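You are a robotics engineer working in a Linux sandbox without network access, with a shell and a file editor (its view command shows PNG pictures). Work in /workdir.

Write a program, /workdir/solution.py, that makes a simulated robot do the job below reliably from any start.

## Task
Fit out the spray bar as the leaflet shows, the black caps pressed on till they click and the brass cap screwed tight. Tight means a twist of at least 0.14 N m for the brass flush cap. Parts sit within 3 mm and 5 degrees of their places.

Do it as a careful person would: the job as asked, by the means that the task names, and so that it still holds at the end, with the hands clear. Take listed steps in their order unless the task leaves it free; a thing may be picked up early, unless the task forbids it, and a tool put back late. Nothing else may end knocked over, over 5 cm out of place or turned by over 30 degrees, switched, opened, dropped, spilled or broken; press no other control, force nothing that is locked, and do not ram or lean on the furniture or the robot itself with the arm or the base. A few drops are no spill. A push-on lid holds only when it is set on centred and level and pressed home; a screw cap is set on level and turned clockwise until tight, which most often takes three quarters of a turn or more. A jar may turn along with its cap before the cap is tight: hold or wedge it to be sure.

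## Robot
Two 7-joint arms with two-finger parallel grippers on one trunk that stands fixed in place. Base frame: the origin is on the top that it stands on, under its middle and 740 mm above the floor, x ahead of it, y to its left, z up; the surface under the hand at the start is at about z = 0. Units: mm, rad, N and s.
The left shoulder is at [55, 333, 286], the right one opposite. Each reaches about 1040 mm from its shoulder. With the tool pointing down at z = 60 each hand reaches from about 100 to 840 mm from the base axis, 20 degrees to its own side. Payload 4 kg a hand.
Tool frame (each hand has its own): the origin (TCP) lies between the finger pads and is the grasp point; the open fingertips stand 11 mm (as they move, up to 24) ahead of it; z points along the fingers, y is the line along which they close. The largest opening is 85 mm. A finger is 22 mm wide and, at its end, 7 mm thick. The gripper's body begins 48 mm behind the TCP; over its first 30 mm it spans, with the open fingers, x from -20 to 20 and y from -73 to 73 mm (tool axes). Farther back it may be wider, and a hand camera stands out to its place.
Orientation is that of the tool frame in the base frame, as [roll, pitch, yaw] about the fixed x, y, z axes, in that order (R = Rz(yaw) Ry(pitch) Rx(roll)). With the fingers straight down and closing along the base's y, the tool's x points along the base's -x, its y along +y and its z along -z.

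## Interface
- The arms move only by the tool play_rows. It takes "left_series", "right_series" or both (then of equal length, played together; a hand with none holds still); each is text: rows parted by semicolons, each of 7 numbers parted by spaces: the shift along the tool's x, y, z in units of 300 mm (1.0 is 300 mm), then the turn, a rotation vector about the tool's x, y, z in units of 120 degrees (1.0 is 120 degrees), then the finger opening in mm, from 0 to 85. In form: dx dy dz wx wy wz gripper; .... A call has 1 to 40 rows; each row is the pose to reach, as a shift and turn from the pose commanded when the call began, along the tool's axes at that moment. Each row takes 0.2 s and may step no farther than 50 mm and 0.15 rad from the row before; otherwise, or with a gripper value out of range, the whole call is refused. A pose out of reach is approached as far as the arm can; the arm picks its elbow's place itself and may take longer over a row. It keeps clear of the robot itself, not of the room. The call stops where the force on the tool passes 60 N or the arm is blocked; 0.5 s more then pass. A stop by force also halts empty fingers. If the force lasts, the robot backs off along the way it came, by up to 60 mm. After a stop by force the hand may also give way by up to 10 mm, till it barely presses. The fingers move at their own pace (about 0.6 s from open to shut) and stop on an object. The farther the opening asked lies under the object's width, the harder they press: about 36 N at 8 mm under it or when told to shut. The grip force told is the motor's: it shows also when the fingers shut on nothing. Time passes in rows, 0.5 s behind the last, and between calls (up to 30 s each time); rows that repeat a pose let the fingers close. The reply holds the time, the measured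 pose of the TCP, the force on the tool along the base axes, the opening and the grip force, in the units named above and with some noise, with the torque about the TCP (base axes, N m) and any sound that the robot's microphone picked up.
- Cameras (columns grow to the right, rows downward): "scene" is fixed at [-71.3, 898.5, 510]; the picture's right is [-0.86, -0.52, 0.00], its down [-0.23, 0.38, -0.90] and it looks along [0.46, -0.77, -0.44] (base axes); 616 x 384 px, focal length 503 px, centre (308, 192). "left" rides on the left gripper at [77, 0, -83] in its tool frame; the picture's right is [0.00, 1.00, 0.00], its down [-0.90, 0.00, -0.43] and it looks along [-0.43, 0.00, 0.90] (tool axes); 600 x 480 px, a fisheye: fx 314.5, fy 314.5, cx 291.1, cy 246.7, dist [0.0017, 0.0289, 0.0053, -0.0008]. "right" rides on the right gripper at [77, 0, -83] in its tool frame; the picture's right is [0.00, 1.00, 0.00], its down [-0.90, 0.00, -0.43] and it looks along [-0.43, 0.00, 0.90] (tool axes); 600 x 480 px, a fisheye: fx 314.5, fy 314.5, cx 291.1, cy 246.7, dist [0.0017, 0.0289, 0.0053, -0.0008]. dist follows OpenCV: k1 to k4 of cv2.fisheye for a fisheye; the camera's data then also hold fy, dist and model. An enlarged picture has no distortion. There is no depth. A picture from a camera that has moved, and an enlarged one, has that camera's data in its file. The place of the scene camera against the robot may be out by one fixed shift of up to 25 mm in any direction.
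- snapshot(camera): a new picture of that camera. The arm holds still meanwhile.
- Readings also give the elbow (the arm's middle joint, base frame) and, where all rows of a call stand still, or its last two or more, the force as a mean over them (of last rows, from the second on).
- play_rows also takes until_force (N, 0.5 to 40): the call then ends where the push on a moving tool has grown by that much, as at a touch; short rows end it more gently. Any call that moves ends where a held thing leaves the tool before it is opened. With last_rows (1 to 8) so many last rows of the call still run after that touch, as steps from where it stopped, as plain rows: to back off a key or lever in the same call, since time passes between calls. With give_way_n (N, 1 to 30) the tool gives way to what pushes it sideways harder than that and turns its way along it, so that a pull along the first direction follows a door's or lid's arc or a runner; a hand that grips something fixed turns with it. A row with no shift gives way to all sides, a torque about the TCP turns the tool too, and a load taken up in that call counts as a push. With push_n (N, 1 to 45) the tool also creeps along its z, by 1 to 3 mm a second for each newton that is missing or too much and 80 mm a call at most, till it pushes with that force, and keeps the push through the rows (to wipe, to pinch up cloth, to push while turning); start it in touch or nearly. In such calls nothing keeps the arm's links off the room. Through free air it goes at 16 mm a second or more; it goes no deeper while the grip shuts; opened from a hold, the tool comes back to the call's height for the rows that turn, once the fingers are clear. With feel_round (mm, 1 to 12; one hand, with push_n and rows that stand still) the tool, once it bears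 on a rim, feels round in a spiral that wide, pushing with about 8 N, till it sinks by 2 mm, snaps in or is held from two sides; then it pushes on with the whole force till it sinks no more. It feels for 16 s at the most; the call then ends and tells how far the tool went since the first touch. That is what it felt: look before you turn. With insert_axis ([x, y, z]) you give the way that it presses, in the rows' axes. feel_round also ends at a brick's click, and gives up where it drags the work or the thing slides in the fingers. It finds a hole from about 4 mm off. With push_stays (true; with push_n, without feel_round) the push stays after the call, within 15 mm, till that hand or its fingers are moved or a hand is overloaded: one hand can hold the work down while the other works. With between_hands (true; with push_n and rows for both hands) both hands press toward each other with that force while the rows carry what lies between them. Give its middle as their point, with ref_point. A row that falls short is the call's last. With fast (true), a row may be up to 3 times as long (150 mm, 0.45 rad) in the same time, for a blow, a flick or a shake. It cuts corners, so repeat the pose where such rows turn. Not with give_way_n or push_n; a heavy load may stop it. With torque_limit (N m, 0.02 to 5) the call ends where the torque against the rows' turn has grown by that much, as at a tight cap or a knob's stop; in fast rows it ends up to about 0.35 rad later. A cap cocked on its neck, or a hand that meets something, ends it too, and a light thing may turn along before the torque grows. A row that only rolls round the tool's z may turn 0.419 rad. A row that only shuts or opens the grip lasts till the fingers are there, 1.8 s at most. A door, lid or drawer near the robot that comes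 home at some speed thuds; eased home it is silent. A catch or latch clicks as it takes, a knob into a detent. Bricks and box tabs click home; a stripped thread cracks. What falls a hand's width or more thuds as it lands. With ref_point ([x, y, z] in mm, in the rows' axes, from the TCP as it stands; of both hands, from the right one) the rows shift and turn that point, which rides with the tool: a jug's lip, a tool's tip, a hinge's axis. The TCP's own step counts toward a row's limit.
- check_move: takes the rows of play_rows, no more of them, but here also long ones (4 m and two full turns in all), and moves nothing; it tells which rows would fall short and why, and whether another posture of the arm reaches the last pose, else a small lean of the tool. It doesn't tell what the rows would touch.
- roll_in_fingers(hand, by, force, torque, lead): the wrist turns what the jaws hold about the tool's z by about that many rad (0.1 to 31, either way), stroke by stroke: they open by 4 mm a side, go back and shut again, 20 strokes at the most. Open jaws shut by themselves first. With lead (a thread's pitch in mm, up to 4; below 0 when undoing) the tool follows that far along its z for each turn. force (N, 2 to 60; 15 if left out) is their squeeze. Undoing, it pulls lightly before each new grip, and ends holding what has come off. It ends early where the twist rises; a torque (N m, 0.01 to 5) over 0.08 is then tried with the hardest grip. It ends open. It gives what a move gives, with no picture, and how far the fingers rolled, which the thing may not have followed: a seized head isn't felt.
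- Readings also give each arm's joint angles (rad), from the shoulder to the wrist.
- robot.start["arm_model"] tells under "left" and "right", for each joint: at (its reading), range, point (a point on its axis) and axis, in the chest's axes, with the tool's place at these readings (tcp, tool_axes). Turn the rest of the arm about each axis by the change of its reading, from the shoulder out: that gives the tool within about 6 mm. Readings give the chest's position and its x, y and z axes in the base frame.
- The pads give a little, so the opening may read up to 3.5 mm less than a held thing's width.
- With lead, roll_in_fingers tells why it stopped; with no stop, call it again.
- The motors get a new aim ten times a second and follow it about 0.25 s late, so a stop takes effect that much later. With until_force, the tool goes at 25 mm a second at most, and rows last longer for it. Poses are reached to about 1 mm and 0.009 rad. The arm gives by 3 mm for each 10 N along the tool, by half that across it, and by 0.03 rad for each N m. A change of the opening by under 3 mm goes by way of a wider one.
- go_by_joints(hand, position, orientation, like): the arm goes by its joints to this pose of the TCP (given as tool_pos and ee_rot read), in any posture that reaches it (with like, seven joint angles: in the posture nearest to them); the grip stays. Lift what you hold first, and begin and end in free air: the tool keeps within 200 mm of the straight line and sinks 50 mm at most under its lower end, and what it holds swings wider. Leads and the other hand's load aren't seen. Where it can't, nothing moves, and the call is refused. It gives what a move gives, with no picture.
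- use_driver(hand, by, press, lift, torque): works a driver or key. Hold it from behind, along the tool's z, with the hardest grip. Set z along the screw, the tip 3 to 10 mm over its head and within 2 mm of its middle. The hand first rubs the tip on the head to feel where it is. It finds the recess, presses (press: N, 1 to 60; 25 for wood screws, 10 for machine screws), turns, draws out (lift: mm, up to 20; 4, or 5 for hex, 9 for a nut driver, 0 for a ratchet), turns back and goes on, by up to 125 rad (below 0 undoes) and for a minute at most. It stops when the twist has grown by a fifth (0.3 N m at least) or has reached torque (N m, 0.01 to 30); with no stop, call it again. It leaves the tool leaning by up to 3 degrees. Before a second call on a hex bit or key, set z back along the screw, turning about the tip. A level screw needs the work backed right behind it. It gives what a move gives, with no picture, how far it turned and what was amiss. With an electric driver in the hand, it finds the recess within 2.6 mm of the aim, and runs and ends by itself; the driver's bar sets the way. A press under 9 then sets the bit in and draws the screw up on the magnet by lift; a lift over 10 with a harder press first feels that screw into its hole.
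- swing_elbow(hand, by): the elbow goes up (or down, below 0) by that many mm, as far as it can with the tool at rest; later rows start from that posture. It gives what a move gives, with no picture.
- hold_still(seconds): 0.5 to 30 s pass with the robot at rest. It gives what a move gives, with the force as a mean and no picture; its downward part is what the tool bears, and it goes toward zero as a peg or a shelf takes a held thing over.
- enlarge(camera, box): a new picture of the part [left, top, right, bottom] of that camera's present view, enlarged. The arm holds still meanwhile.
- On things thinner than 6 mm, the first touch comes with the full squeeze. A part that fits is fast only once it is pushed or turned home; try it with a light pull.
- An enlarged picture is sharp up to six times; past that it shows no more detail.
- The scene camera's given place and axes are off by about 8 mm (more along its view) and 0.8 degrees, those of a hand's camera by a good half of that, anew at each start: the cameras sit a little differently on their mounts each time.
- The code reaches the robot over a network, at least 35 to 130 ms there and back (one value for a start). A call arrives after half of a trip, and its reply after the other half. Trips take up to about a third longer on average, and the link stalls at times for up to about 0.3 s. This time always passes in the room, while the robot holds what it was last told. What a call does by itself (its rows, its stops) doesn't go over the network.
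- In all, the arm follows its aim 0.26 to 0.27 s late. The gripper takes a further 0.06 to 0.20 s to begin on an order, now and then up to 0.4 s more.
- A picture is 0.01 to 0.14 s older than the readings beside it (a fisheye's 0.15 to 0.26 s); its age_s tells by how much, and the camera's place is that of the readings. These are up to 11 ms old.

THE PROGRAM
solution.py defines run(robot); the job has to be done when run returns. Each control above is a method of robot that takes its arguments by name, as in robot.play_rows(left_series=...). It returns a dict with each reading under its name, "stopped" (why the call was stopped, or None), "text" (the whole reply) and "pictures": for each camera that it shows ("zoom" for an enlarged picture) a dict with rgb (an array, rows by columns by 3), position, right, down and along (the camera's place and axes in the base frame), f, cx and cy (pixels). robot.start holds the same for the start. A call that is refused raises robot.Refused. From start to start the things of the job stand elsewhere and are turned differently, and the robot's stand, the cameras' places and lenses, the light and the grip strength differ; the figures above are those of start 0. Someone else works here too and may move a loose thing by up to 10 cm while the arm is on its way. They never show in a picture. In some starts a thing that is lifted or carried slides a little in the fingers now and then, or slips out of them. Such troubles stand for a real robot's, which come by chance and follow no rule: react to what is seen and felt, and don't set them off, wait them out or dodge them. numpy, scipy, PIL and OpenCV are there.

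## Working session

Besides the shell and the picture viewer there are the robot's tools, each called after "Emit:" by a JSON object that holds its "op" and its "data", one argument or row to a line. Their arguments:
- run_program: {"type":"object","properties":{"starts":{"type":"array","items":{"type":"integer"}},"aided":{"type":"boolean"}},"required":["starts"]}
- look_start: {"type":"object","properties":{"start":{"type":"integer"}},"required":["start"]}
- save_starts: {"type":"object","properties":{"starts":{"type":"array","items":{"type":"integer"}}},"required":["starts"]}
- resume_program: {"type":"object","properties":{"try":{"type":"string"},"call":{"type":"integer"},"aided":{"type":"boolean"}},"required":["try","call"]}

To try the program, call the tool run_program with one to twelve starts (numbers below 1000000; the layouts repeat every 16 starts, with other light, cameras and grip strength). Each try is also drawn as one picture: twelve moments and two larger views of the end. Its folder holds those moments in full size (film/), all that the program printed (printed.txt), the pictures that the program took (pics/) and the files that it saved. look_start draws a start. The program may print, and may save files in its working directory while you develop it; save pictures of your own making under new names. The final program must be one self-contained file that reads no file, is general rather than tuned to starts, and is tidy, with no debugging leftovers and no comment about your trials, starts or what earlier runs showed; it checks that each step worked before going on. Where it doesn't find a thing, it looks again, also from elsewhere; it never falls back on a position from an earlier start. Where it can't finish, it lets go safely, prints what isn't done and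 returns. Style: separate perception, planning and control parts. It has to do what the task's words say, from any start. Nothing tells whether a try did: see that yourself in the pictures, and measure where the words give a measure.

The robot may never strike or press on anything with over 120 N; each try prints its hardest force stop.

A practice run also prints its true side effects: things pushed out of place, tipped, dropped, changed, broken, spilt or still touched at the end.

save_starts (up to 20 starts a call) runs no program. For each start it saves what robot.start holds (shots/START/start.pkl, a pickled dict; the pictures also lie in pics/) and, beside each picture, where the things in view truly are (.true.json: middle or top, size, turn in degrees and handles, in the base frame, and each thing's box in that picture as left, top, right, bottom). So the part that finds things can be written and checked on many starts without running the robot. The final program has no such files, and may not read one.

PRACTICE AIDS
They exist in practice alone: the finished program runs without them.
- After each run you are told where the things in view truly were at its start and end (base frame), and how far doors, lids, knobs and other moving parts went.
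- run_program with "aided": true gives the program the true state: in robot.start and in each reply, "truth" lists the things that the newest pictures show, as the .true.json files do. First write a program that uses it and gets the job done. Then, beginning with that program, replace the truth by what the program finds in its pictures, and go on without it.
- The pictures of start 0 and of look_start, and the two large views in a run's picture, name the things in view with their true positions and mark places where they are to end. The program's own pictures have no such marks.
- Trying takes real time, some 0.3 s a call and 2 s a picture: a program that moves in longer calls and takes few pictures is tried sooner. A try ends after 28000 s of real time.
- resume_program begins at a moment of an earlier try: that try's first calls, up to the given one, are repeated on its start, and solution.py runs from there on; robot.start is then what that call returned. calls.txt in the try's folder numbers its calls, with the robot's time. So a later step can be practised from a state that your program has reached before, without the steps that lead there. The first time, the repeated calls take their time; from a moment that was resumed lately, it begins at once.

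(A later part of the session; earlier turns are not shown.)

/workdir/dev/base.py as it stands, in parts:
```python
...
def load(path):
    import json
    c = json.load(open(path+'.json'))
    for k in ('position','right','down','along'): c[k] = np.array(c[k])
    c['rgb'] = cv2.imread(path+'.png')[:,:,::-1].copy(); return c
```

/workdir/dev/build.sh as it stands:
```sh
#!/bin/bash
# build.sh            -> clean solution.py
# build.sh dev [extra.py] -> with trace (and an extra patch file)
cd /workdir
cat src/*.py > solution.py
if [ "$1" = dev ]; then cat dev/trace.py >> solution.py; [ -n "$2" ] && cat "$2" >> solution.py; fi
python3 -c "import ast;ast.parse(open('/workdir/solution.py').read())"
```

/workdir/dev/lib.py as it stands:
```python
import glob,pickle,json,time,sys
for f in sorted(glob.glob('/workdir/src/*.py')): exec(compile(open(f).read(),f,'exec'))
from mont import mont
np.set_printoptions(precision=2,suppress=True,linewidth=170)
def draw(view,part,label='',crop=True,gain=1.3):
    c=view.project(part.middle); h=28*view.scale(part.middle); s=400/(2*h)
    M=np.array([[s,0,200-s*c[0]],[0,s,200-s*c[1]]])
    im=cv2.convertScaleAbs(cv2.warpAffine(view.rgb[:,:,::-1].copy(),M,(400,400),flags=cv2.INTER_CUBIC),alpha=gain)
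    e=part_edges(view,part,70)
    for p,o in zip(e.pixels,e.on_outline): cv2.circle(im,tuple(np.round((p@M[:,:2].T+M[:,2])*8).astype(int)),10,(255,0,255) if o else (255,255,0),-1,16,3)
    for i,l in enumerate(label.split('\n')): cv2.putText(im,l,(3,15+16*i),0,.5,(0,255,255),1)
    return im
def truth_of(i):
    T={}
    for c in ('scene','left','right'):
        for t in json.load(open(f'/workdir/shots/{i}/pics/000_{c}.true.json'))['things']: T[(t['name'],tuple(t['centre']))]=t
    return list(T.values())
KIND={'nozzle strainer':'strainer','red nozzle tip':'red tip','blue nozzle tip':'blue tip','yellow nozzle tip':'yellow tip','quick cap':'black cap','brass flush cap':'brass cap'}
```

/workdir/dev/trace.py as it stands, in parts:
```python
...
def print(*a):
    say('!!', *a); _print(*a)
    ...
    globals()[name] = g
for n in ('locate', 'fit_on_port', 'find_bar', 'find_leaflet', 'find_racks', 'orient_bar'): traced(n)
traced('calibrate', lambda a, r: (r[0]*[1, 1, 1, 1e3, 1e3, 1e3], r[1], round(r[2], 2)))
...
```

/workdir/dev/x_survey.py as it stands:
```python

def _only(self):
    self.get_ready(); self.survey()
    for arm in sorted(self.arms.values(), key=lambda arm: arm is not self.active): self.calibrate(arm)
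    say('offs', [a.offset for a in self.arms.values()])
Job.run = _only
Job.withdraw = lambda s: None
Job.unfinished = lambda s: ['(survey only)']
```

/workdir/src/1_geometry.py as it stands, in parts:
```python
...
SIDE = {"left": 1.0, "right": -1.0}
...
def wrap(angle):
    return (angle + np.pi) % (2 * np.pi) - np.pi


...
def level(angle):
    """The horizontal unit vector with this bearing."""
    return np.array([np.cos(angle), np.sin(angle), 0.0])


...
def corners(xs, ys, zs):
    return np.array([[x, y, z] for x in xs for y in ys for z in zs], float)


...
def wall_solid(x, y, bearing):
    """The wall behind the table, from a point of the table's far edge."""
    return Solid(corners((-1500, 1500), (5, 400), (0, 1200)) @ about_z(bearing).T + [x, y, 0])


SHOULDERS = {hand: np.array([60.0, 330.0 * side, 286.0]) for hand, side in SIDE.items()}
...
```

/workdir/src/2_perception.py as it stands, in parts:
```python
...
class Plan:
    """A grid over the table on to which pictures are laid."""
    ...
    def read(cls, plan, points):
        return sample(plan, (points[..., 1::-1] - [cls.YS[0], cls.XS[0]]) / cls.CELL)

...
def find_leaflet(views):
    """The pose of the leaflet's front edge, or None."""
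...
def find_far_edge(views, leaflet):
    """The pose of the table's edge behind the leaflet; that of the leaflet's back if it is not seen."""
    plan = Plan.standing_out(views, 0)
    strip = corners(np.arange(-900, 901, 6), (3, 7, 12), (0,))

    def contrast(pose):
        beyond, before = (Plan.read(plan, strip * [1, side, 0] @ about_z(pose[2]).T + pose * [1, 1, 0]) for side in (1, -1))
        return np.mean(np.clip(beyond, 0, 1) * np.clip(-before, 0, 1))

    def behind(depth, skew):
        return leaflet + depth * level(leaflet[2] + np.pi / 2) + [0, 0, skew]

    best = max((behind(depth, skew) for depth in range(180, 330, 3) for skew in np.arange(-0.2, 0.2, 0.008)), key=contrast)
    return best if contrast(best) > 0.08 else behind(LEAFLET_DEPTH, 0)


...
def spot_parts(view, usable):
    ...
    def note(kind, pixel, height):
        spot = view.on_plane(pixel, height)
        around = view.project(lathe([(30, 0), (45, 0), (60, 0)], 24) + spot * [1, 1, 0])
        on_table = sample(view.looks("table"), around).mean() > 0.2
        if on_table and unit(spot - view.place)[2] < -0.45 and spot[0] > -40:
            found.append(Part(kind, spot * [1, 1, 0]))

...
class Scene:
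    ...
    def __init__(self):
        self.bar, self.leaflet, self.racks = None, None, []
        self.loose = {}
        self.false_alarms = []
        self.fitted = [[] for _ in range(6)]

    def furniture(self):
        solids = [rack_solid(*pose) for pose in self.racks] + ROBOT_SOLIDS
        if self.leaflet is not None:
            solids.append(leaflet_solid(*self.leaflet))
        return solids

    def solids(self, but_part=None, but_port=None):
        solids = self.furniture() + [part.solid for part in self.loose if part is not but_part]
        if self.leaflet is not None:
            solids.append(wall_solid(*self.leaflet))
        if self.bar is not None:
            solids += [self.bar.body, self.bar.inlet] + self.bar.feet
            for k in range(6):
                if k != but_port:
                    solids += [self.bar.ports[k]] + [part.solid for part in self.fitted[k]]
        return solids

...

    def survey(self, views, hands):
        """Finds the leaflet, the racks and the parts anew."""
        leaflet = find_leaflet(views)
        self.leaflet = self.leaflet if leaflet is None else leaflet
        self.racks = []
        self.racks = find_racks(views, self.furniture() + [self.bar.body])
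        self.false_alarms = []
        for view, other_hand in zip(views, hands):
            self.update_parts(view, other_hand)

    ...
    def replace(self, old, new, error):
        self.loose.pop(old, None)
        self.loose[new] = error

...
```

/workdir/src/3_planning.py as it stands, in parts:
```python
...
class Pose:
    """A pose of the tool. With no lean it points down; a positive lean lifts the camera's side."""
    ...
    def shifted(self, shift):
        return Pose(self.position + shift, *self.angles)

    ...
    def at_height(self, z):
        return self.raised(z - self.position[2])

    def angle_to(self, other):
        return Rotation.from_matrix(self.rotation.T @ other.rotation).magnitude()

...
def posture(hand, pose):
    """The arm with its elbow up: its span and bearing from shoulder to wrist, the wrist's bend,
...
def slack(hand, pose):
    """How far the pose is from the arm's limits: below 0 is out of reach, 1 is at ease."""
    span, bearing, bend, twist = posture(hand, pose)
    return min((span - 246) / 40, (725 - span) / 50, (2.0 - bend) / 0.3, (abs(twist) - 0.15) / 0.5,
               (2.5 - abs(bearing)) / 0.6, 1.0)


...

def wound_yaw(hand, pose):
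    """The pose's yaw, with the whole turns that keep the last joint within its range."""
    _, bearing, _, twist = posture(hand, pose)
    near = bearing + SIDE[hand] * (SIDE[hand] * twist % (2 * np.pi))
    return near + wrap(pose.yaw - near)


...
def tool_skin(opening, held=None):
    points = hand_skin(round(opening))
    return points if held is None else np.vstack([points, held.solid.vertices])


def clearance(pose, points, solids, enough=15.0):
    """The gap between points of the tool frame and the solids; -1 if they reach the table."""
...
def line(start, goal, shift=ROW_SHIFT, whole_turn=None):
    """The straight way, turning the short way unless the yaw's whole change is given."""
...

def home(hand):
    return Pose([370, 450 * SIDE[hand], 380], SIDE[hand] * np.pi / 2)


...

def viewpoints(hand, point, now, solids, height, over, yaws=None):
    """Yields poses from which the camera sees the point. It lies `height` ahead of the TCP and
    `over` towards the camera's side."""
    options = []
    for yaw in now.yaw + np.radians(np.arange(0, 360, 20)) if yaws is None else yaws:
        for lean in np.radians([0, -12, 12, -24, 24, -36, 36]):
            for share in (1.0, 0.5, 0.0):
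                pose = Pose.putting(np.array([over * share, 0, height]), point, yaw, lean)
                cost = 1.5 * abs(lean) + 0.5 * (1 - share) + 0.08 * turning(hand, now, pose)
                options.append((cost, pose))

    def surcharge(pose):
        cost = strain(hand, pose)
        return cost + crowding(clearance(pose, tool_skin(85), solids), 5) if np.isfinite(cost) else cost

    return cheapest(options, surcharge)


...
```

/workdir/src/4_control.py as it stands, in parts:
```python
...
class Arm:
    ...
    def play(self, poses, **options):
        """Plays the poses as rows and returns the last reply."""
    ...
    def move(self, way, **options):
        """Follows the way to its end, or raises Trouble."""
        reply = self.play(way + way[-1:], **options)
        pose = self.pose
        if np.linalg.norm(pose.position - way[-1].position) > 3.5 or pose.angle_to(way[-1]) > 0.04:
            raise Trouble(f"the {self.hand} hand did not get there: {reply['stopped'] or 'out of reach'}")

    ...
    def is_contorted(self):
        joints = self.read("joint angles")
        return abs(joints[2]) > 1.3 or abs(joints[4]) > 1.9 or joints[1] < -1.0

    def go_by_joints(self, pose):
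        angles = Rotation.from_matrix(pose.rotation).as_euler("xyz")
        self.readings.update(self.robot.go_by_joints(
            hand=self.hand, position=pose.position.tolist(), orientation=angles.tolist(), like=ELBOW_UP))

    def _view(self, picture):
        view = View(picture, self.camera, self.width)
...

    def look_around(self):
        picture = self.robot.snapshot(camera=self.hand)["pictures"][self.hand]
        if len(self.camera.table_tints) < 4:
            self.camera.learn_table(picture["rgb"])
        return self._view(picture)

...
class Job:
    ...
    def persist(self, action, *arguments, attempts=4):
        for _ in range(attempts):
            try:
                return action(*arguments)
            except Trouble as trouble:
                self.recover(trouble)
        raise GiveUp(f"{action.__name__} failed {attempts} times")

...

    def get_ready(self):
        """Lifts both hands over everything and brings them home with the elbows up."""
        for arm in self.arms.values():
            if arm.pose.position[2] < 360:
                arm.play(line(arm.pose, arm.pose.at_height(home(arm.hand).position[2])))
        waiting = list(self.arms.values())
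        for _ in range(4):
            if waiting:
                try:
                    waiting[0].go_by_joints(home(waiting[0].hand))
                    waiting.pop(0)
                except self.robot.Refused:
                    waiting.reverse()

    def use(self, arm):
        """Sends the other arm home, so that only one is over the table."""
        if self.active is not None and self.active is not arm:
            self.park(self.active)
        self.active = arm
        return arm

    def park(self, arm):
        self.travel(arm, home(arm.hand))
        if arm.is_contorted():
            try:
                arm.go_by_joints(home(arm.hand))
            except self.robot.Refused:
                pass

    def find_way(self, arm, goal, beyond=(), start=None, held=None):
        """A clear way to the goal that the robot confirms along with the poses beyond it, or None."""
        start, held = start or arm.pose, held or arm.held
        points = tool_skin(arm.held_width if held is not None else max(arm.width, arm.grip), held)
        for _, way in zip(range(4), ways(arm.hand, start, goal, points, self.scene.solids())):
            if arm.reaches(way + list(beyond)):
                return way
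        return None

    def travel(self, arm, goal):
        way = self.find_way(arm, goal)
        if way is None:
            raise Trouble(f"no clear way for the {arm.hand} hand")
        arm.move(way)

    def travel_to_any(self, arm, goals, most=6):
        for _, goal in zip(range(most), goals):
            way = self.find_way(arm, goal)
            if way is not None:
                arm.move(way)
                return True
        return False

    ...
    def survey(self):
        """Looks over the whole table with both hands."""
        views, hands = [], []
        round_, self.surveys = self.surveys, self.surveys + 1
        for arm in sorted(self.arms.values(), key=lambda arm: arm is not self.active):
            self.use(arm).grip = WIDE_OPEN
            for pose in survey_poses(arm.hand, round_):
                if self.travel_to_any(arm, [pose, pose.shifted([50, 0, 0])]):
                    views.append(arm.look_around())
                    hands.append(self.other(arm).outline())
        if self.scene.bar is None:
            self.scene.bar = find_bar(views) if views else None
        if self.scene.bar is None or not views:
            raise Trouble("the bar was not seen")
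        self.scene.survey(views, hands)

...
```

View /workdir/view/a.png

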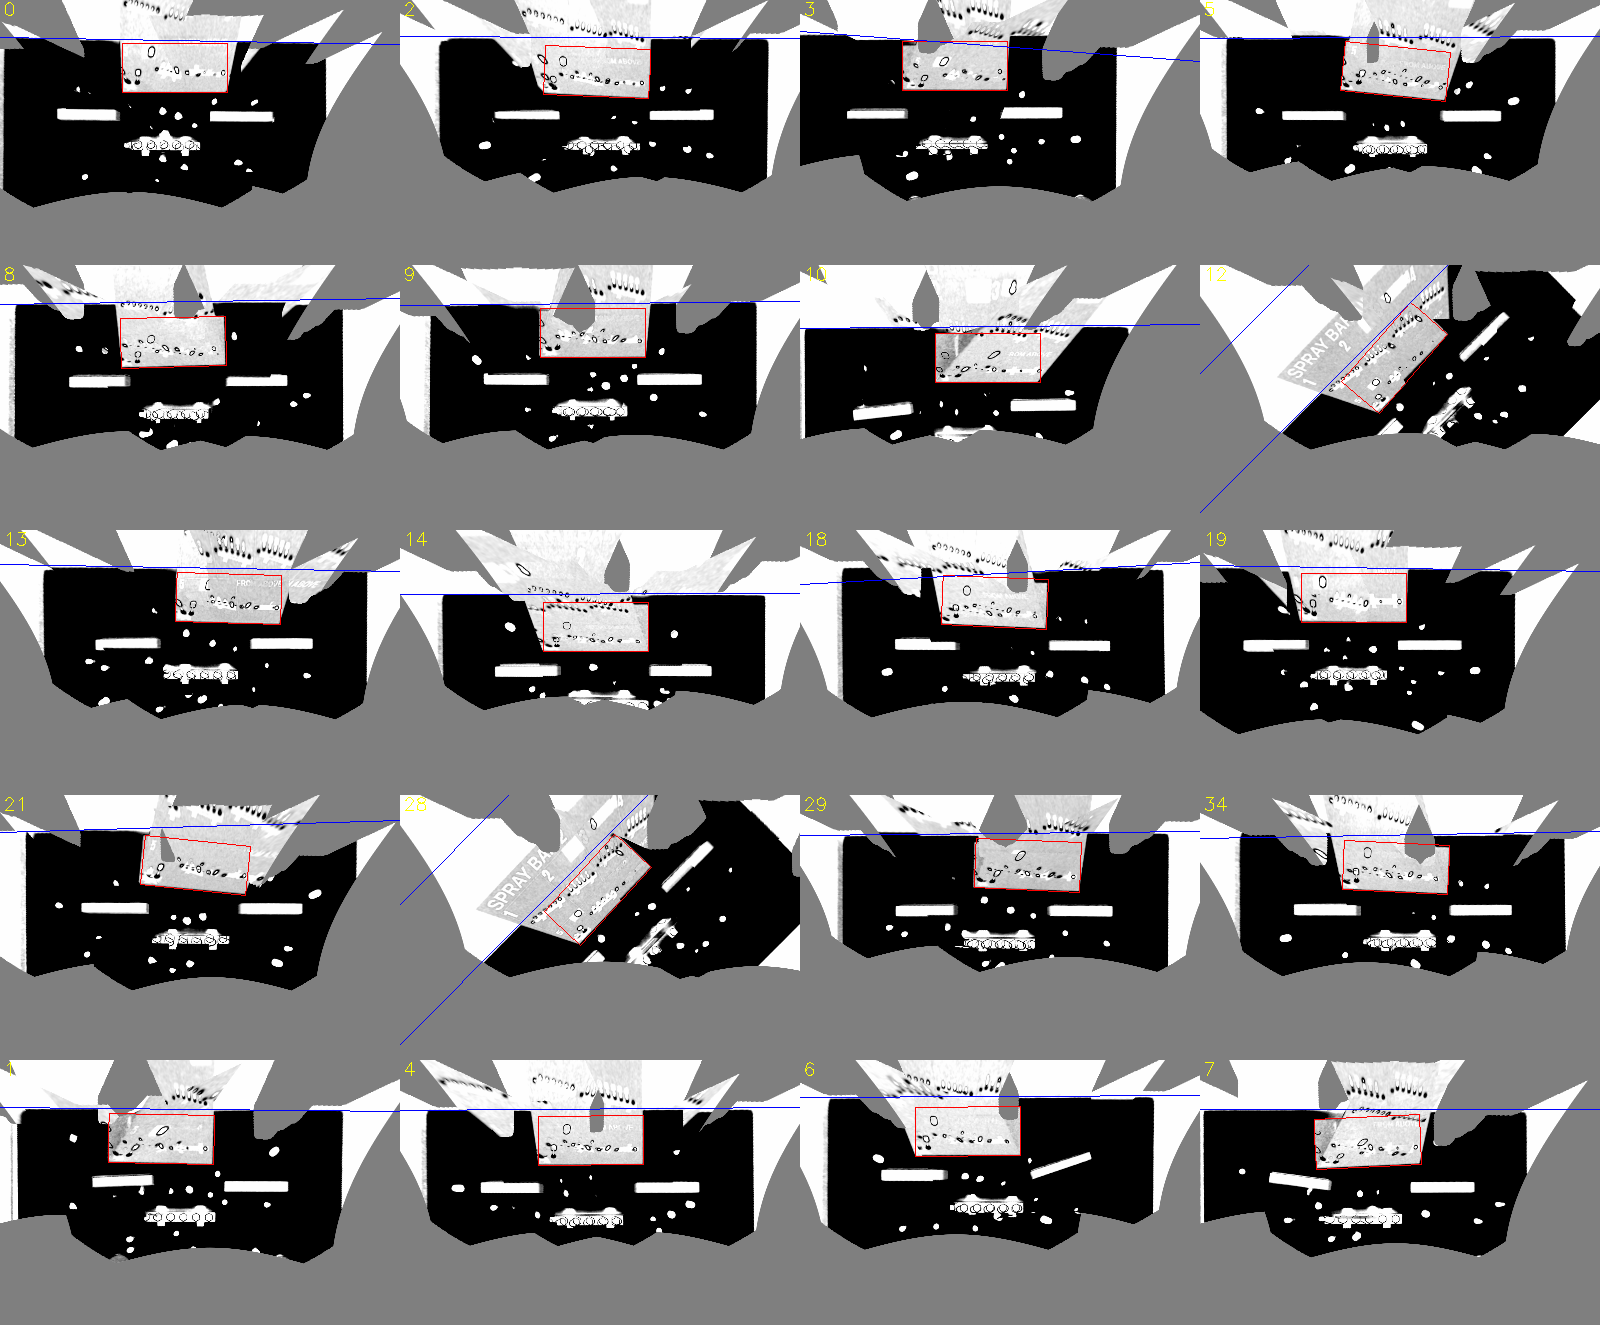

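```bash
cd /workdir && python3 - <<'EOF'
p='src/2_perception.py'; s=open(p).read()
s=s.replace('''    strip = corners(np.arange(-900, 901, 6), (3, 7, 12), (0,))
''','''    strip = corners(np.r_[-900:-220:6, 226:901:6], (3, 7, 12), (0,))
''')
s=s.replace('''        return np.mean(np.clip(beyond, 0, 1) * np.clip(-before, 0, 1))
''','''        return np.mean(np.clip(beyond, 0, 1) * np.clip(-before, 0, 1) - np.clip(-beyond, 0, 1))
''')
s=s.replace("return best if contrast(best) > 0.08 else","return best if contrast(best) > 0.04 else")
s=s.replace('''        self.bar, self.leaflet, self.racks = None, None, []
''','''        self.bar, self.leaflet, self.wall, self.racks = None, None, [], []
''')
s=s.replace('''        solids = self.furniture() + [part.solid for part in self.loose if part is not but_part]
        if self.leaflet is not None:
            solids.append(wall_solid(*self.leaflet))
''','''        solids = self.furniture() + self.wall + [part.solid for part in self.loose if part is not but_part]
''')
s=s.replace('''    def survey(self, views, hands):
        """Finds the leaflet, the racks and the parts anew."""
        leaflet = find_leaflet(views)
        self.leaflet = self.leaflet if leaflet is None else leaflet
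''','''    def find_tall_things(self, views):
        leaflet = find_leaflet(views)
        if leaflet is not None:
            self.leaflet, self.wall = leaflet, [wall_solid(*find_far_edge(views, leaflet))]

    def survey(self, views, hands):
        """Finds the leaflet, the wall, the racks and the parts anew."""
        self.find_tall_things(views)
''')
s=s.replace("and spot[0] > -40:","and spot[0] > Plan.XS[0]:")
open(p,'w').write(s)

p='src/3_planning.py'; s=open(p).read()
old=s[s.index('def home(hand)'):s.index('def viewpoints')]
s=s.replace(old,'''CRUISING_HEIGHT = 380.0


def home(hand, wall):
    """A high pose out of the other arm's way and well off the wall."""
    side = SIDE[hand]
    poses = [Pose(SHOULDERS[hand] + radius * level(side * bearing), side * np.pi / 2).at_height(CRUISING_HEIGHT)
             for bearing in (0.35, 0, -0.35, -0.7) for radius in (330, 240)]
    return max(poses, key=lambda pose: clearance(pose, tool_skin(85), wall, 60))


def survey_poses(hand, round_, wall):
    """High poses whose wide pictures cover this hand's half of the table; each round has others."""
    x, shift, turned = [(380, 0, 0.0), (270, 110, 0.5), (480, 50, -0.4)][round_ % 3]
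    side, poses = SIDE[hand], []
    for y in (500, 260, 20):
        options = [Pose([x + forward, side * (y + shift), 340], side * (np.pi / 2 + turned)) for forward in (0, 50, -100)]
        poses += [pose for pose in options if slack(hand, pose) > 0.2 and clearance(pose, tool_skin(85), wall, 50) >= 50][:1]
    return poses


''')
s=s.replace('''def wound_yaw(hand, pose):
    """The pose's yaw, with the whole turns that keep the last joint within its range."""
''','''def wound_yaw(hand, pose):
    """The pose's yaw, with the whole turns that keep the last joint within its range."""
''')
open(p,'w').write(s)
EOF
cd dev && python3 t3.py | awk '{print}' | sed 's/np.float64//g' | cut -c1-120 | sort -t' ' -k1,1n | awk '{printf "%s\n",$0}' | sed -E 's/\(array\(\[[^]]*\]\), //' | paste - - ; python3 - <<'EOF'
import pickle,numpy as np
for i in list(range(16))+[16,19,24,28,31]:
    s=pickle.load(open(f'/workdir/shots/{i}/start.pkl','rb'))
    print(i,*[f"{np.round(s[h+'_tool_pos']).astype(int).tolist()} {np.round(s[h+'_ee_rot'][2],1)} {np.round(s[h+'_joint angles'],1).tolist()}" for h in ('left','right')])
EOF
```

```text
0 0.79 (-90.0), 'edge', 732, (-90.9), 'behind', 204, 'nearest part', 208) 1.0	1 0.78 (-91.3), 'edge', 699, (-90.4), 'behind', 213, 'nearest part', 128) 1.0
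2 0.72 (-92.5), 'edge', 744, (-90.2), 'behind', 228, 'nearest part', 117) 1.0	3 0.74 (-90.0), 'edge', 758, (-90.0), 'behind', 219, 'nearest part', 200) 1.0
4 0.8 (-89.8), 'edge', 698, (-89.8), 'behind', 216, 'nearest part', 175) 1.0	5 0.74 (-95.8), 'edge', 754, (-90.7), 'behind', 236, 'nearest part', 194) 1.0
6 0.81 (-89.8), 'edge', 746, (-89.8), 'behind', 228, 'nearest part', 244) 1.0	7 0.79 (-87.3), 'edge', 697, (-90.1), 'behind', 222, 'nearest part', 127) 1.0
8 0.78 (-88.5), 'edge', 748, (-89.4), 'behind', 252, 'nearest part', 147) 1.0	9 0.71 (-90.0), 'edge', 743, (-89.5), 'behind', 213, 'nearest part', 199) 1.0
10 0.75 (-90.0), 'edge', 649, (-89.5), 'behind', 219, 'nearest part', 161) 0.9	11 0.75 (-90.0), 'edge', 695, (-89.5), 'behind', 252, 'nearest part', 197) 0.9
12 0.65 (-40.9), 'edge', 495, (-45.0), 'behind', 203, 'nearest part', 162) 0.9	13 0.76 (-91.8), 'edge', 743, (-90.9), 'behind', 213, 'nearest part', 186) 1.0
14 0.79 (-90.0), 'edge', 639, (-90.0), 'behind', 225, 'nearest part', 131) 1.0	15 0.75 (-92.9), 'edge', 735, (-90.6), 'behind', 225, 'nearest part', 167) 1.0
16 0.78 (-89.1), 'edge', 746, (-89.5), 'behind', 210, 'nearest part', 210) 1.0	17 0.79 (-90.5), 'edge', 691, (-90.5), 'behind', 204, 'nearest part', 121) 0.9
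18 0.78 (-92.5), 'edge', 746, (-90.2), 'behind', 231, 'nearest part', 119) 1.0	19 0.74 (-90.2), 'edge', 742, (-90.7), 'behind', 213, 'nearest part', 190) 1.0
20 0.76 (-89.5), 'edge', 695, (-90.0), 'behind', 210, 'nearest part', 171) 0.9	21 0.69 (-95.8), 'edge', 752, (-90.7), 'behind', 230, 'nearest part', 192) 1.0
22 0.75 (-90.0), 'edge', 739, (-90.0), 'behind', 225, 'nearest part', 239) 1.0	23 0.8 (-88.0), 'edge', 695, (-90.3), 'behind', 219, 'nearest part', 124) 1.0
24 0.76 (-88.5), 'edge', 735, (-89.4), 'behind', 234, 'nearest part', 134) 1.0	25 0.76 (-90.5), 'edge', 745, (-90.5), 'behind', 213, 'nearest part', 197) 1.0
26 0.74 (-92.0), 'edge', 640, (-91.1), 'behind', 210, 'nearest part', 166) 0.9	27 0.82 (-91.3), 'edge', 701, (-89.9), 'behind', 252, 'nearest part', 201) 0.9
28 0.7 (-42.5), 'edge', 490, (-44.8), 'behind', 213, 'nearest part', 160) 0.9	29 0.71 (-92.2), 'edge', 748, (-90.4), 'behind', 225, 'nearest part', 189) 1.0
30 0.72 (-90.0), 'edge', 656, (-90.0), 'behind', 234, 'nearest part', 148) 1.0	31 0.77 (-92.9), 'edge', 743, (-90.2), 'behind', 234, 'nearest part', 177) 1.0
32 0.76 (-89.5), 'edge', 744, (-89.5), 'behind', 213, 'nearest part', 208) 1.0	33 0.83 (-91.5), 'edge', 692, (-90.2), 'behind', 213, 'nearest part', 120) 1.0
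34 0.77 (-92.7), 'edge', 739, (-89.9), 'behind', 225, 'nearest part', 110) 1.0	35 0.75 (-90.0), 'edge', 745, (-90.5), 'behind', 216, 'nearest part', 190) 1.0
0 [359, 287, 359] -3.1 [-1.0, 0.6, -1.9, 1.7, 0.6, 1.7, 2.2] [376, -25, 279] 3.1 [0.7, 0.3, -0.1, 1.5, 0.0, 1.3, 2.4]
1 [480, 551, 285] -3.1 [-0.1, 0.5, 0.6, 1.4, -0.3, 1.4, -2.4] [374, -43, 358] -3.1 [0.7, 0.3, -0.0, 1.4, 0.0, 1.5, 2.4]
2 [445, 114, 321] -3.1 [0.0, 0.4, -0.7, 1.4, 0.3, 1.4, 2.4] [417, -194, 360] -3.1 [-0.3, 0.3, -0.9, 1.5, 0.2, 1.5, 2.6]
3 [498, 488, 327] 3.1 [0.2, 0.4, 0.8, 1.3, -0.3, 1.5, -2.5] [376, -2, 348] 3.1 [0.8, 0.3, 0.0, 1.3, -0.0, 1.5, 2.3]
4 [419, 191, 302] 3.1 [-0.1, 0.2, -0.6, 1.6, 0.1, 1.3, 2.6] [424, -177, 320] 3.1 [-0.2, 0.3, -0.8, 1.6, 0.2, 1.4, 2.5]
5 [466, 279, 294] -3.1 [-0.6, 0.5, -1.1, 1.6, 0.4, 1.4, 2.6] [452, -81, 336] 3.1 [0.4, 0.4, -0.3, 1.3, 0.1, 1.5, 2.5]
6 [426, 174, 348] 3.1 [-0.1, 0.3, -0.6, 1.5, 0.2, 1.5, 2.6] [496, -222, 288] -3.1 [-0.4, 0.6, -1.1, 1.5, 0.5, 1.4, 2.4]
7 [510, 483, 326] 3.1 [0.3, 0.5, 1.1, 1.3, -0.5, 1.5, -2.4] [376, 17, 313] 3.1 [0.8, 0.4, 0.0, 1.4, -0.0, 1.4, 2.3]
8 [465, 281, 371] -3.1 [-0.6, 0.4, -1.2, 1.4, 0.4, 1.6, 2.6] [424, -180, 309] -3.1 [-0.2, 0.3, -0.8, 1.6, 0.2, 1.3, 2.5]
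9 [434, 327, 271] -3.1 [-0.9, 0.7, -1.5, 1.7, 0.7, 1.4, 2.4] [436, -145, 330] 3.1 [-0.1, 0.3, -0.7, 1.5, 0.2, 1.4, 2.5]
10 [458, 504, 314] -3.1 [0.1, 0.4, 0.8, 1.5, -0.2, 1.4, -2.5] [453, 80, 325] 3.1 [0.8, 0.6, 0.0, 0.9, -0.0, 1.6, 2.3]
11 [418, 193, 311] 3.1 [-0.2, 0.3, -0.7, 1.6, 0.2, 1.3, 2.6] [431, -160, 304] 3.1 [-0.1, 0.3, -0.8, 1.6, 0.2, 1.3, 2.5]
12 [458, -34, 373] -3.1 [0.7, 0.6, 0.0, 0.9, -0.0, 1.7, 2.4] [421, -531, 274] 3.1 [-0.0, 0.3, 0.7, 1.7, -0.2, 1.2, -2.4]
13 [447, 110, 298] 3.1 [0.2, 0.4, -0.5, 1.5, 0.2, 1.3, 2.4] [416, -196, 328] 3.1 [-0.4, 0.3, -1.1, 1.6, 0.3, 1.4, 2.5]
14 [440, 132, 305] 3.1 [0.1, 0.3, -0.5, 1.5, 0.2, 1.3, 2.5] [468, -278, 317] 3.1 [-0.7, 0.6, -1.4, 1.5, 0.6, 1.5, 2.4]
15 [438, 452, 325] -3.1 [0.5, 0.3, 1.1, 1.6, -0.3, 1.4, -2.5] [376, -15, 284] -3.1 [0.8, 0.4, -0.0, 1.5, 0.0, 1.3, 2.3]
16 [431, 331, 367] -3.1 [2.2, -0.8, 1.2, 1.5, 0.8, 1.8, 2.3] [375, -28, 366] -3.1 [0.8, 0.3, 0.0, 1.3, -0.0, 1.5, 2.4]
19 [362, 284, 339] -3.1 [2.0, -0.5, 1.2, 1.8, 0.5, 1.6, 2.3] [376, -21, 274] 3.1 [0.7, 0.3, -0.1, 1.5, 0.0, 1.3, 2.4]
24 [388, 248, 319] 3.1 [-0.8, 0.6, -1.7, 1.7, 0.6, 1.5, 2.2] [354, -126, 369] 3.1 [0.2, 0.1, -0.5, 1.5, 0.1, 1.5, 2.5]
28 [460, -15, 360] -3.1 [0.7, 0.5, -0.0, 1.0, 0.0, 1.6, 2.4] [414, -628, 280] -3.1 [-0.6, 0.4, 0.2, 1.5, -0.1, 1.3, -2.4]
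31 [347, 301, 365] 3.1 [1.7, -0.4, 1.2, 1.8, 0.4, 1.6, 2.5] [375, -32, 357] 3.1 [0.7, 0.3, -0.0, 1.4, 0.0, 1.5, 2.4]
```

```bash
cd /workdir && python3 - <<'EOF'
p='src/4_control.py'; s=open(p).read()
s=s.replace('''        reply = self.play(way + way[-1:], **options)
        pose = self.pose
        if np.linalg.norm(pose.position - way[-1].position) > 3.5 or pose.angle_to(way[-1]) > 0.04:
''','''        tolerance = 3.5 + 0.012 * np.linalg.norm(way[-1].position - self.pose.position)
        reply = self.play(way + way[-1:], **options)
        pose = self.pose
        if np.linalg.norm(pose.position - way[-1].position) > tolerance or pose.angle_to(way[-1]) > 0.04:
''')
s=s.replace('''        joints = self.read("joint angles")
        return abs(joints[2]) > 1.3 or abs(joints[4]) > 1.9 or joints[1] < -1.0
''','''        joints = self.read("joint angles")
        return abs(joints[0] + SIDE[self.hand] * posture(self.hand, self.pose).bearing) > 1.2 \\
            or abs(joints[2]) > 1.2 or abs(joints[4]) > 1.9

    def wound_yaw(self):
        """The tool's yaw, with the whole turns that the last joint tells."""
        near = posture(self.hand, self.pose).bearing + SIDE[self.hand] * (np.pi - self.read("joint angles")[6])
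        return near + wrap(self.pose.yaw - near)
''')
s=s.replace('''    def look_around(self):
        picture = self.robot.snapshot(camera=self.hand)["pictures"][self.hand]
''','''    def look_around(self, reply=None):
        """A wide picture: a new one, or the one in a reply that is at hand."""
        picture = (reply or self.robot.snapshot(camera=self.hand))["pictures"][self.hand]
''')
old=s[s.index('    def get_ready(self)'):s.index('    def use(self, arm)')]
s=s.replace(old,'''    def get_ready(self):
        """Lifts both hands over everything and brings them home, the outer one first."""
        self.scene.find_tall_things([arm.look_around(self.robot.start) for arm in self.arms.values()])
        for arm in sorted(self.arms.values(), key=lambda arm: -SIDE[arm.hand] * arm.pose.position[1]):
            lifted, goal = arm.pose.at_height(CRUISING_HEIGHT), home(arm.hand, self.scene.wall)
            arm.play(line(arm.pose, lifted) + line(lifted, goal, whole_turn=wound_yaw(arm.hand, goal) - arm.wound_yaw()))
            self.straighten(arm)

''')
old=s[s.index('    def park(self, arm)'):s.index('    def find_way')]
s=s.replace(old,'''    def park(self, arm):
        self.travel(arm, home(arm.hand, self.scene.wall))
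        self.straighten(arm)

    def straighten(self, arm):
        """Brings the elbow of an arm that is at home up again, if it has strayed."""
        if arm.is_contorted():
            try:
                arm.go_by_joints(home(arm.hand, self.scene.wall))
            except self.robot.Refused as refusal:
                print(f"The {arm.hand} elbow stays where it is: {refusal}")

''')
s=s.replace('''            for pose in survey_poses(arm.hand, round_):
                if self.travel_to_any(arm, [pose, pose.shifted([50, 0, 0])]):
''','''            for pose in survey_poses(arm.hand, round_, self.scene.wall):
                if self.travel_to_any(arm, [pose, pose.shifted([30, 0, 0])]):
''')
s=s.replace("        self.get_ready()\n","        self.persist(self.get_ready)\n")
open(p,'w').write(s)
EOF
sed -i "s/'find_leaflet', 'find_racks'/'find_leaflet', 'find_far_edge', 'find_racks'/" dev/trace.py
dev/build.sh dev dev/x_survey.py
```

```text
(no output)
```

Emit:
{"op": "run_program", "data": {
  "starts": [12,0,16,7]
}}

```text
start 12: the program ran to its end; ended at 34 s after 22 calls; force stops 0; side effects: none; picture: runs/008_start12/film.png
truly, at the start (base frame, mm): nozzle strainer middle [84.0, -67.0, 15.0], turned -97.0 degrees; red nozzle tip middle [519.0, -354.0, 13.0], turned -165.0 degrees; nozzle strainer middle [197.0, -145.0, 15.0], turned 49.0 degrees; blue nozzle tip middle [274.0, -388.0, 13.0], turned -146.0 degrees; nozzle strainer middle [270.0, -241.0, 15.0], turned 112.0 degrees; yellow nozzle tip middle [422.0, -149.0, 13.0], turned -118.0 degrees; nozzle strainer middle [358.0, -216.0, 15.0], turned -77.0 degrees; blue nozzle tip middle [595.0, -523.0, 13.0], turned -59.0 degrees; nozzle strainer middle [190.0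, -36.0, 15.0], turned 109.0 degrees; red nozzle tip middle [718.0, -248.0, 13.0], turned -121.0 degrees; quick cap middle [329.0, -7.0, 13.0], turned -114.0 degrees; quick cap middle [452.0, -208.0, 13.0], turned -151.0 degrees; quick cap middle [401.0, -493.0, 13.0], turned -55.0 degrees; quick cap middle [293.0, -323.0, 13.0], turned 3.0 degrees; brass flush cap middle [301.0, -424.0, 11.0], turned -70.0 degrees; leaflet middle [524.0, 5.0, 133.0], turned -44.0 degrees
truly, at the end (base frame, mm): nozzle strainer middle [84.0, -67.0, 15.0], turned -97.0 degrees; red nozzle tip middle [519.0, -354.0, 13.0], turned -165.0 degrees; nozzle strainer middle [197.0, -145.0, 15.0], turned 49.0 degrees; blue nozzle tip middle [274.0, -388.0, 13.0], turned -146.0 degrees; nozzle strainer middle [270.0, -241.0, 15.0], turned 112.0 degrees; yellow nozzle tip middle [422.0, -149.0, 13.0], turned -118.0 degrees; nozzle strainer middle [358.0, -216.0, 15.0], turned -77.0 degrees; blue nozzle tip middle [595.0, -523.0, 13.0], turned -59.0 degrees; nozzle strainer middle [190.0, -36.0, 15.0], turned 109.0 degrees; red nozzle tip middle [718.0, -248.0, 13.0], turned -121.0 degrees; quick cap middle [329.0, -7.0, 13.0], turned -114.0 degrees; quick cap middle [-28.0, -158.0, 13.0], turned 107.0 degrees; quick cap middle [452.0, -208.0, 13.0], turned -151.0 degrees; quick cap middle [401.0, -493.0, 13.0], turned -55.0 degrees; quick cap middle [293.0, -323.0, 13.0], turned 3.0 degrees; brass flush cap middle [301.0, -424.0, 11.0], turned -70.0 degrees
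Traceback (most recent call last):
  File "solution.py", line 2153, in run
    try: _run(rec)
         ~~~~^^^^^
  File "solution.py", line 2081, in run
    job.run()
    ~~~~~~~^^
  File "solution.py", line 2162, in _only
    for arm in sorted(self.arms.values(), key=lambda arm: arm is not self.active): self.calibrate(arm)
                                                                                   ~~~~~~~~~~~~~~^^^^^
  File "solution.py", line 1772, in calibrate
    if self.travel_to_any(arm, viewpoints(arm.hand, point, arm.pose, self.scene.solids(), height, over, yaws)):
       ~~~~~~~~~~~~~~~~~~^^^^^^^^^^^^^^^^^^^^^^^^^^^^^^^^^^^^^^^^^^^^^^^^^^^^^^^^^^^^^^^^^^^^^^^^^^^^^^^^^^^^^
  File "solution.py", line 1726, in travel_to_any
    arm.move(way)
    ~~~~~~~~^^^^^
  File "solution.py", line 1578, in move
    raise Trouble(f"the {self.hand} hand did not get there: {reply['stopped'] or 'out of reach'}")
<run_path>.Trouble: the right hand did not get there: out of reach

sim 34 s, real 40 s, cpu 7 s, calls 22

start 0: the program ran to its end; ended at 66 s after 70 calls; force stops 0; side effects: none; picture: runs/008_start0/film.png
truly, at the start (base frame, mm): nozzle strainer middle [532.0, 480.0, 15.0], turned -9.0 degrees; red nozzle tip middle [490.0, -219.0, 13.0], turned 134.0 degrees; nozzle strainer middle [389.0, 186.0, 15.0], turned 126.0 degrees; blue nozzle tip middle [222.0, -199.0, 13.0], turned -164.0 degrees; nozzle strainer middle [472.0, 270.0, 15.0], turned 165.0 degrees; yellow nozzle tip middle [181.0, 162.0, 13.0], turned 44.0 degrees; nozzle strainer middle [524.0, 427.0, 15.0], turned -73.0 degrees; blue nozzle tip middle [493.0, -62.0, 13.0], turned -25.0 degrees; nozzle strainer middle [192.0, 446.0, 15.0], turned -54.0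 degrees; red nozzle tip middle [399.0, 14.0, 13.0], turned 171.0 degrees; quick cap middle [455.0, 141.0, 13.0], turned -102.0 degrees; quick cap middle [366.0, 130.0, 13.0], turned -6.0 degrees; quick cap middle [263.0, 141.0, 13.0], turned -171.0 degrees; quick cap middle [435.0, 78.0, 13.0], turned -97.0 degrees; quick cap middle [232.0, 55.0, 13.0], turned -85.0 degrees; brass flush cap middle [252.0, -157.0, 11.0], turned 177.0 degrees
truly, at the end (base frame, mm): nozzle strainer middle [532.0, 480.0, 15.0], turned -9.0 degrees; red nozzle tip middle [490.0, -219.0, 13.0], turned 134.0 degrees; nozzle strainer middle [389.0, 186.0, 15.0], turned 126.0 degrees; blue nozzle tip middle [222.0, -199.0, 13.0], turned -164.0 degrees; nozzle strainer middle [472.0, 270.0, 15.0], turned 165.0 degrees; yellow nozzle tip middle [181.0, 162.0, 13.0], turned 44.0 degrees; nozzle strainer middle [524.0, 427.0, 15.0], turned -73.0 degrees; blue nozzle tip middle [493.0, -62.0, 13.0], turned -25.0 degrees; nozzle strainer middle [192.0, 446.0, 15.0], turned -54.0 degrees; red nozzle tip middle [399.0, 14.0, 13.0], turned 171.0 degrees; quick cap middle [455.0, 141.0, 13.0], turned -102.0 degrees; quick cap middle [366.0, 130.0, 13.0], turned -6.0 degrees; quick cap middle [263.0, 141.0, 13.0], turned -171.0 degrees; quick cap middle [435.0, 78.0, 13.0], turned -97.0 degrees; quick cap middle [232.0, 55.0, 13.0], turned -85.0 degrees; brass flush cap middle [252.0, -157.0, 11.0], turned 177.0 degrees
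Not done: (survey only).
sim 66 s, real 111 s, cpu 13 s, calls 70

start 16: the program ran to its end; ended at 47 s after 35 calls; force stops 0; side effects: none; picture: runs/008_start16/film.png
truly, at the start (base frame, mm): nozzle strainer middle [532.0, 480.0, 15.0], turned -9.0 degrees; red nozzle tip middle [490.0, -219.0, 13.0], turned 134.0 degrees; nozzle strainer middle [389.0, 185.0, 15.0], turned 126.0 degrees; blue nozzle tip middle [222.0, -199.0, 13.0], turned -164.0 degrees; nozzle strainer middle [472.0, 269.0, 15.0], turned 165.0 degrees; yellow nozzle tip middle [181.0, 162.0, 13.0], turned 44.0 degrees; nozzle strainer middle [524.0, 426.0, 15.0], turned -73.0 degrees; blue nozzle tip middle [493.0, -63.0, 13.0], turned -25.0 degrees; nozzle strainer middle [192.0, 446.0, 15.0], turned -54.0 degrees; red nozzle tip middle [399.0, 14.0, 13.0], turned 171.0 degrees; quick cap middle [455.0, 141.0, 13.0], turned -102.0 degrees; quick cap middle [366.0, 130.0, 13.0], turned -6.0 degrees; quick cap middle [263.0, 141.0, 13.0], turned -171.0 degrees; quick cap middle [435.0, 78.0, 13.0], turned -97.0 degrees; quick cap middle [232.0, 55.0, 13.0], turned -85.0 degrees; brass flush cap middle [252.0, -157.0, 11.0], turned 177.0 degrees
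truly, at the end (base frame, mm): nozzle strainer middle [532.0, 480.0, 15.0], turned -9.0 degrees; red nozzle tip middle [490.0, -219.0, 13.0], turned 134.0 degrees; nozzle strainer middle [389.0, 185.0, 15.0], turned 126.0 degrees; blue nozzle tip middle [222.0, -199.0, 13.0], turned -164.0 degrees; nozzle strainer middle [472.0, 269.0, 15.0], turned 165.0 degrees; yellow nozzle tip middle [181.0, 162.0, 13.0], turned 44.0 degrees; nozzle strainer middle [524.0, 426.0, 15.0], turned -73.0 degrees; blue nozzle tip middle [493.0, -63.0, 13.0], turned -25.0 degrees; nozzle strainer middle [192.0, 446.0, 15.0], turned -54.0 degrees; red nozzle tip middle [399.0, 14.0, 13.0], turned 171.0 degrees; quick cap middle [455.0, 141.0, 13.0], turned -102.0 degrees; quick cap middle [366.0, 130.0, 13.0], turned -6.0 degrees; quick cap middle [263.0, 141.0, 13.0], turned -171.0 degrees; quick cap middle [435.0, 78.0, 13.0], turned -97.0 degrees; quick cap middle [232.0, 55.0, 13.0], turned -85.0 degrees; brass flush cap middle [252.0, -157.0, 11.0], turned 177.0 degrees
Traceback (most recent call last):
  File "solution.py", line 2153, in run
    try: _run(rec)
         ~~~~^^^^^
  File "solution.py", line 2081, in run
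    job.run()
    ~~~~~~~^^
  File "solution.py", line 2162, in _only
    for arm in sorted(self.arms.values(), key=lambda arm: arm is not self.active): self.calibrate(arm)
                                                                                   ~~~~~~~~~~~~~~^^^^^
  File "solution.py", line 1779, in calibrate
    raise Trouble("the views of the bar disagree")
<run_path>.Trouble: the views of the bar disagree

sim 47 s, real 64 s, cpu 11 s, calls 35

start 7: the program ran to its end; ended at 67 s after 49 calls; force stops 0; side effects: none; picture: runs/008_start7/film.png
truly, at the start (base frame, mm): nozzle strainer middle [451.0, 618.0, 15.0], turned 18.0 degrees; red nozzle tip middle [317.0, -397.0, 13.0], turned -179.0 degrees; nozzle strainer middle [260.0, 421.0, 15.0], turned 150.0 degrees; blue nozzle tip middle [251.0, -309.0, 13.0], turned -111.0 degrees; nozzle strainer middle [188.0, 258.0, 15.0], turned 6.0 degrees; yellow nozzle tip middle [369.0, 90.0, 13.0], turned 158.0 degrees; nozzle strainer middle [95.0, 227.0, 15.0], turned -120.0 degrees; blue nozzle tip middle [131.0, 181.0, 13.0], turned -69.0 degrees; nozzle strainer middle [371.0, 357.0, 9.0], turned 47.0 degrees; red nozzle tip middle [53.0, -79.0, 13.0], turned 9.0 degrees; quick cap middle [362.0, 159.0, 13.0], turned 56.0 degrees; quick cap middle [301.0, 108.0, 13.0], turned 168.0 degrees; quick cap middle [315.0, 325.0, 13.0], turned -111.0 degrees; quick cap middle [192.0, 167.0, 13.0], turned -39.0 degrees; quick cap middle [280.0, -104.0, 13.0], turned -146.0 degrees; brass flush cap middle [570.0, -154.0, 11.0], turned 152.0 degrees
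truly, at the end (base frame, mm): nozzle strainer middle [451.0, 618.0, 15.0], turned 18.0 degrees; red nozzle tip middle [317.0, -397.0, 13.0], turned -179.0 degrees; nozzle strainer middle [260.0, 421.0, 15.0], turned 150.0 degrees; blue nozzle tip middle [251.0, -309.0, 13.0], turned -111.0 degrees; nozzle strainer middle [188.0, 258.0, 15.0], turned 6.0 degrees; yellow nozzle tip middle [369.0, 90.0, 13.0], turned 158.0 degrees; nozzle strainer middle [95.0, 227.0, 15.0], turned -120.0 degrees; blue nozzle tip middle [131.0, 181.0, 13.0], turned -69.0 degrees; nozzle strainer middle [371.0, 357.0, 9.0], turned 47.0 degrees; red nozzle tip middle [53.0, -79.0, 13.0], turned 9.0 degrees; quick cap middle [362.0, 159.0, 13.0], turned 56.0 degrees; quick cap middle [301.0, 108.0, 13.0], turned 168.0 degrees; quick cap middle [315.0, 325.0, 13.0], turned -111.0 degrees; quick cap middle [192.0, 167.0, 13.0], turned -39.0 degrees; quick cap middle [280.0, -104.0, 13.0], turned -146.0 degrees; brass flush cap middle [570.0, -154.0, 11.0], turned 152.0 degrees
Not done: (survey only).
sim 67 s, real 83 s, cpu 13 s, calls 49
```

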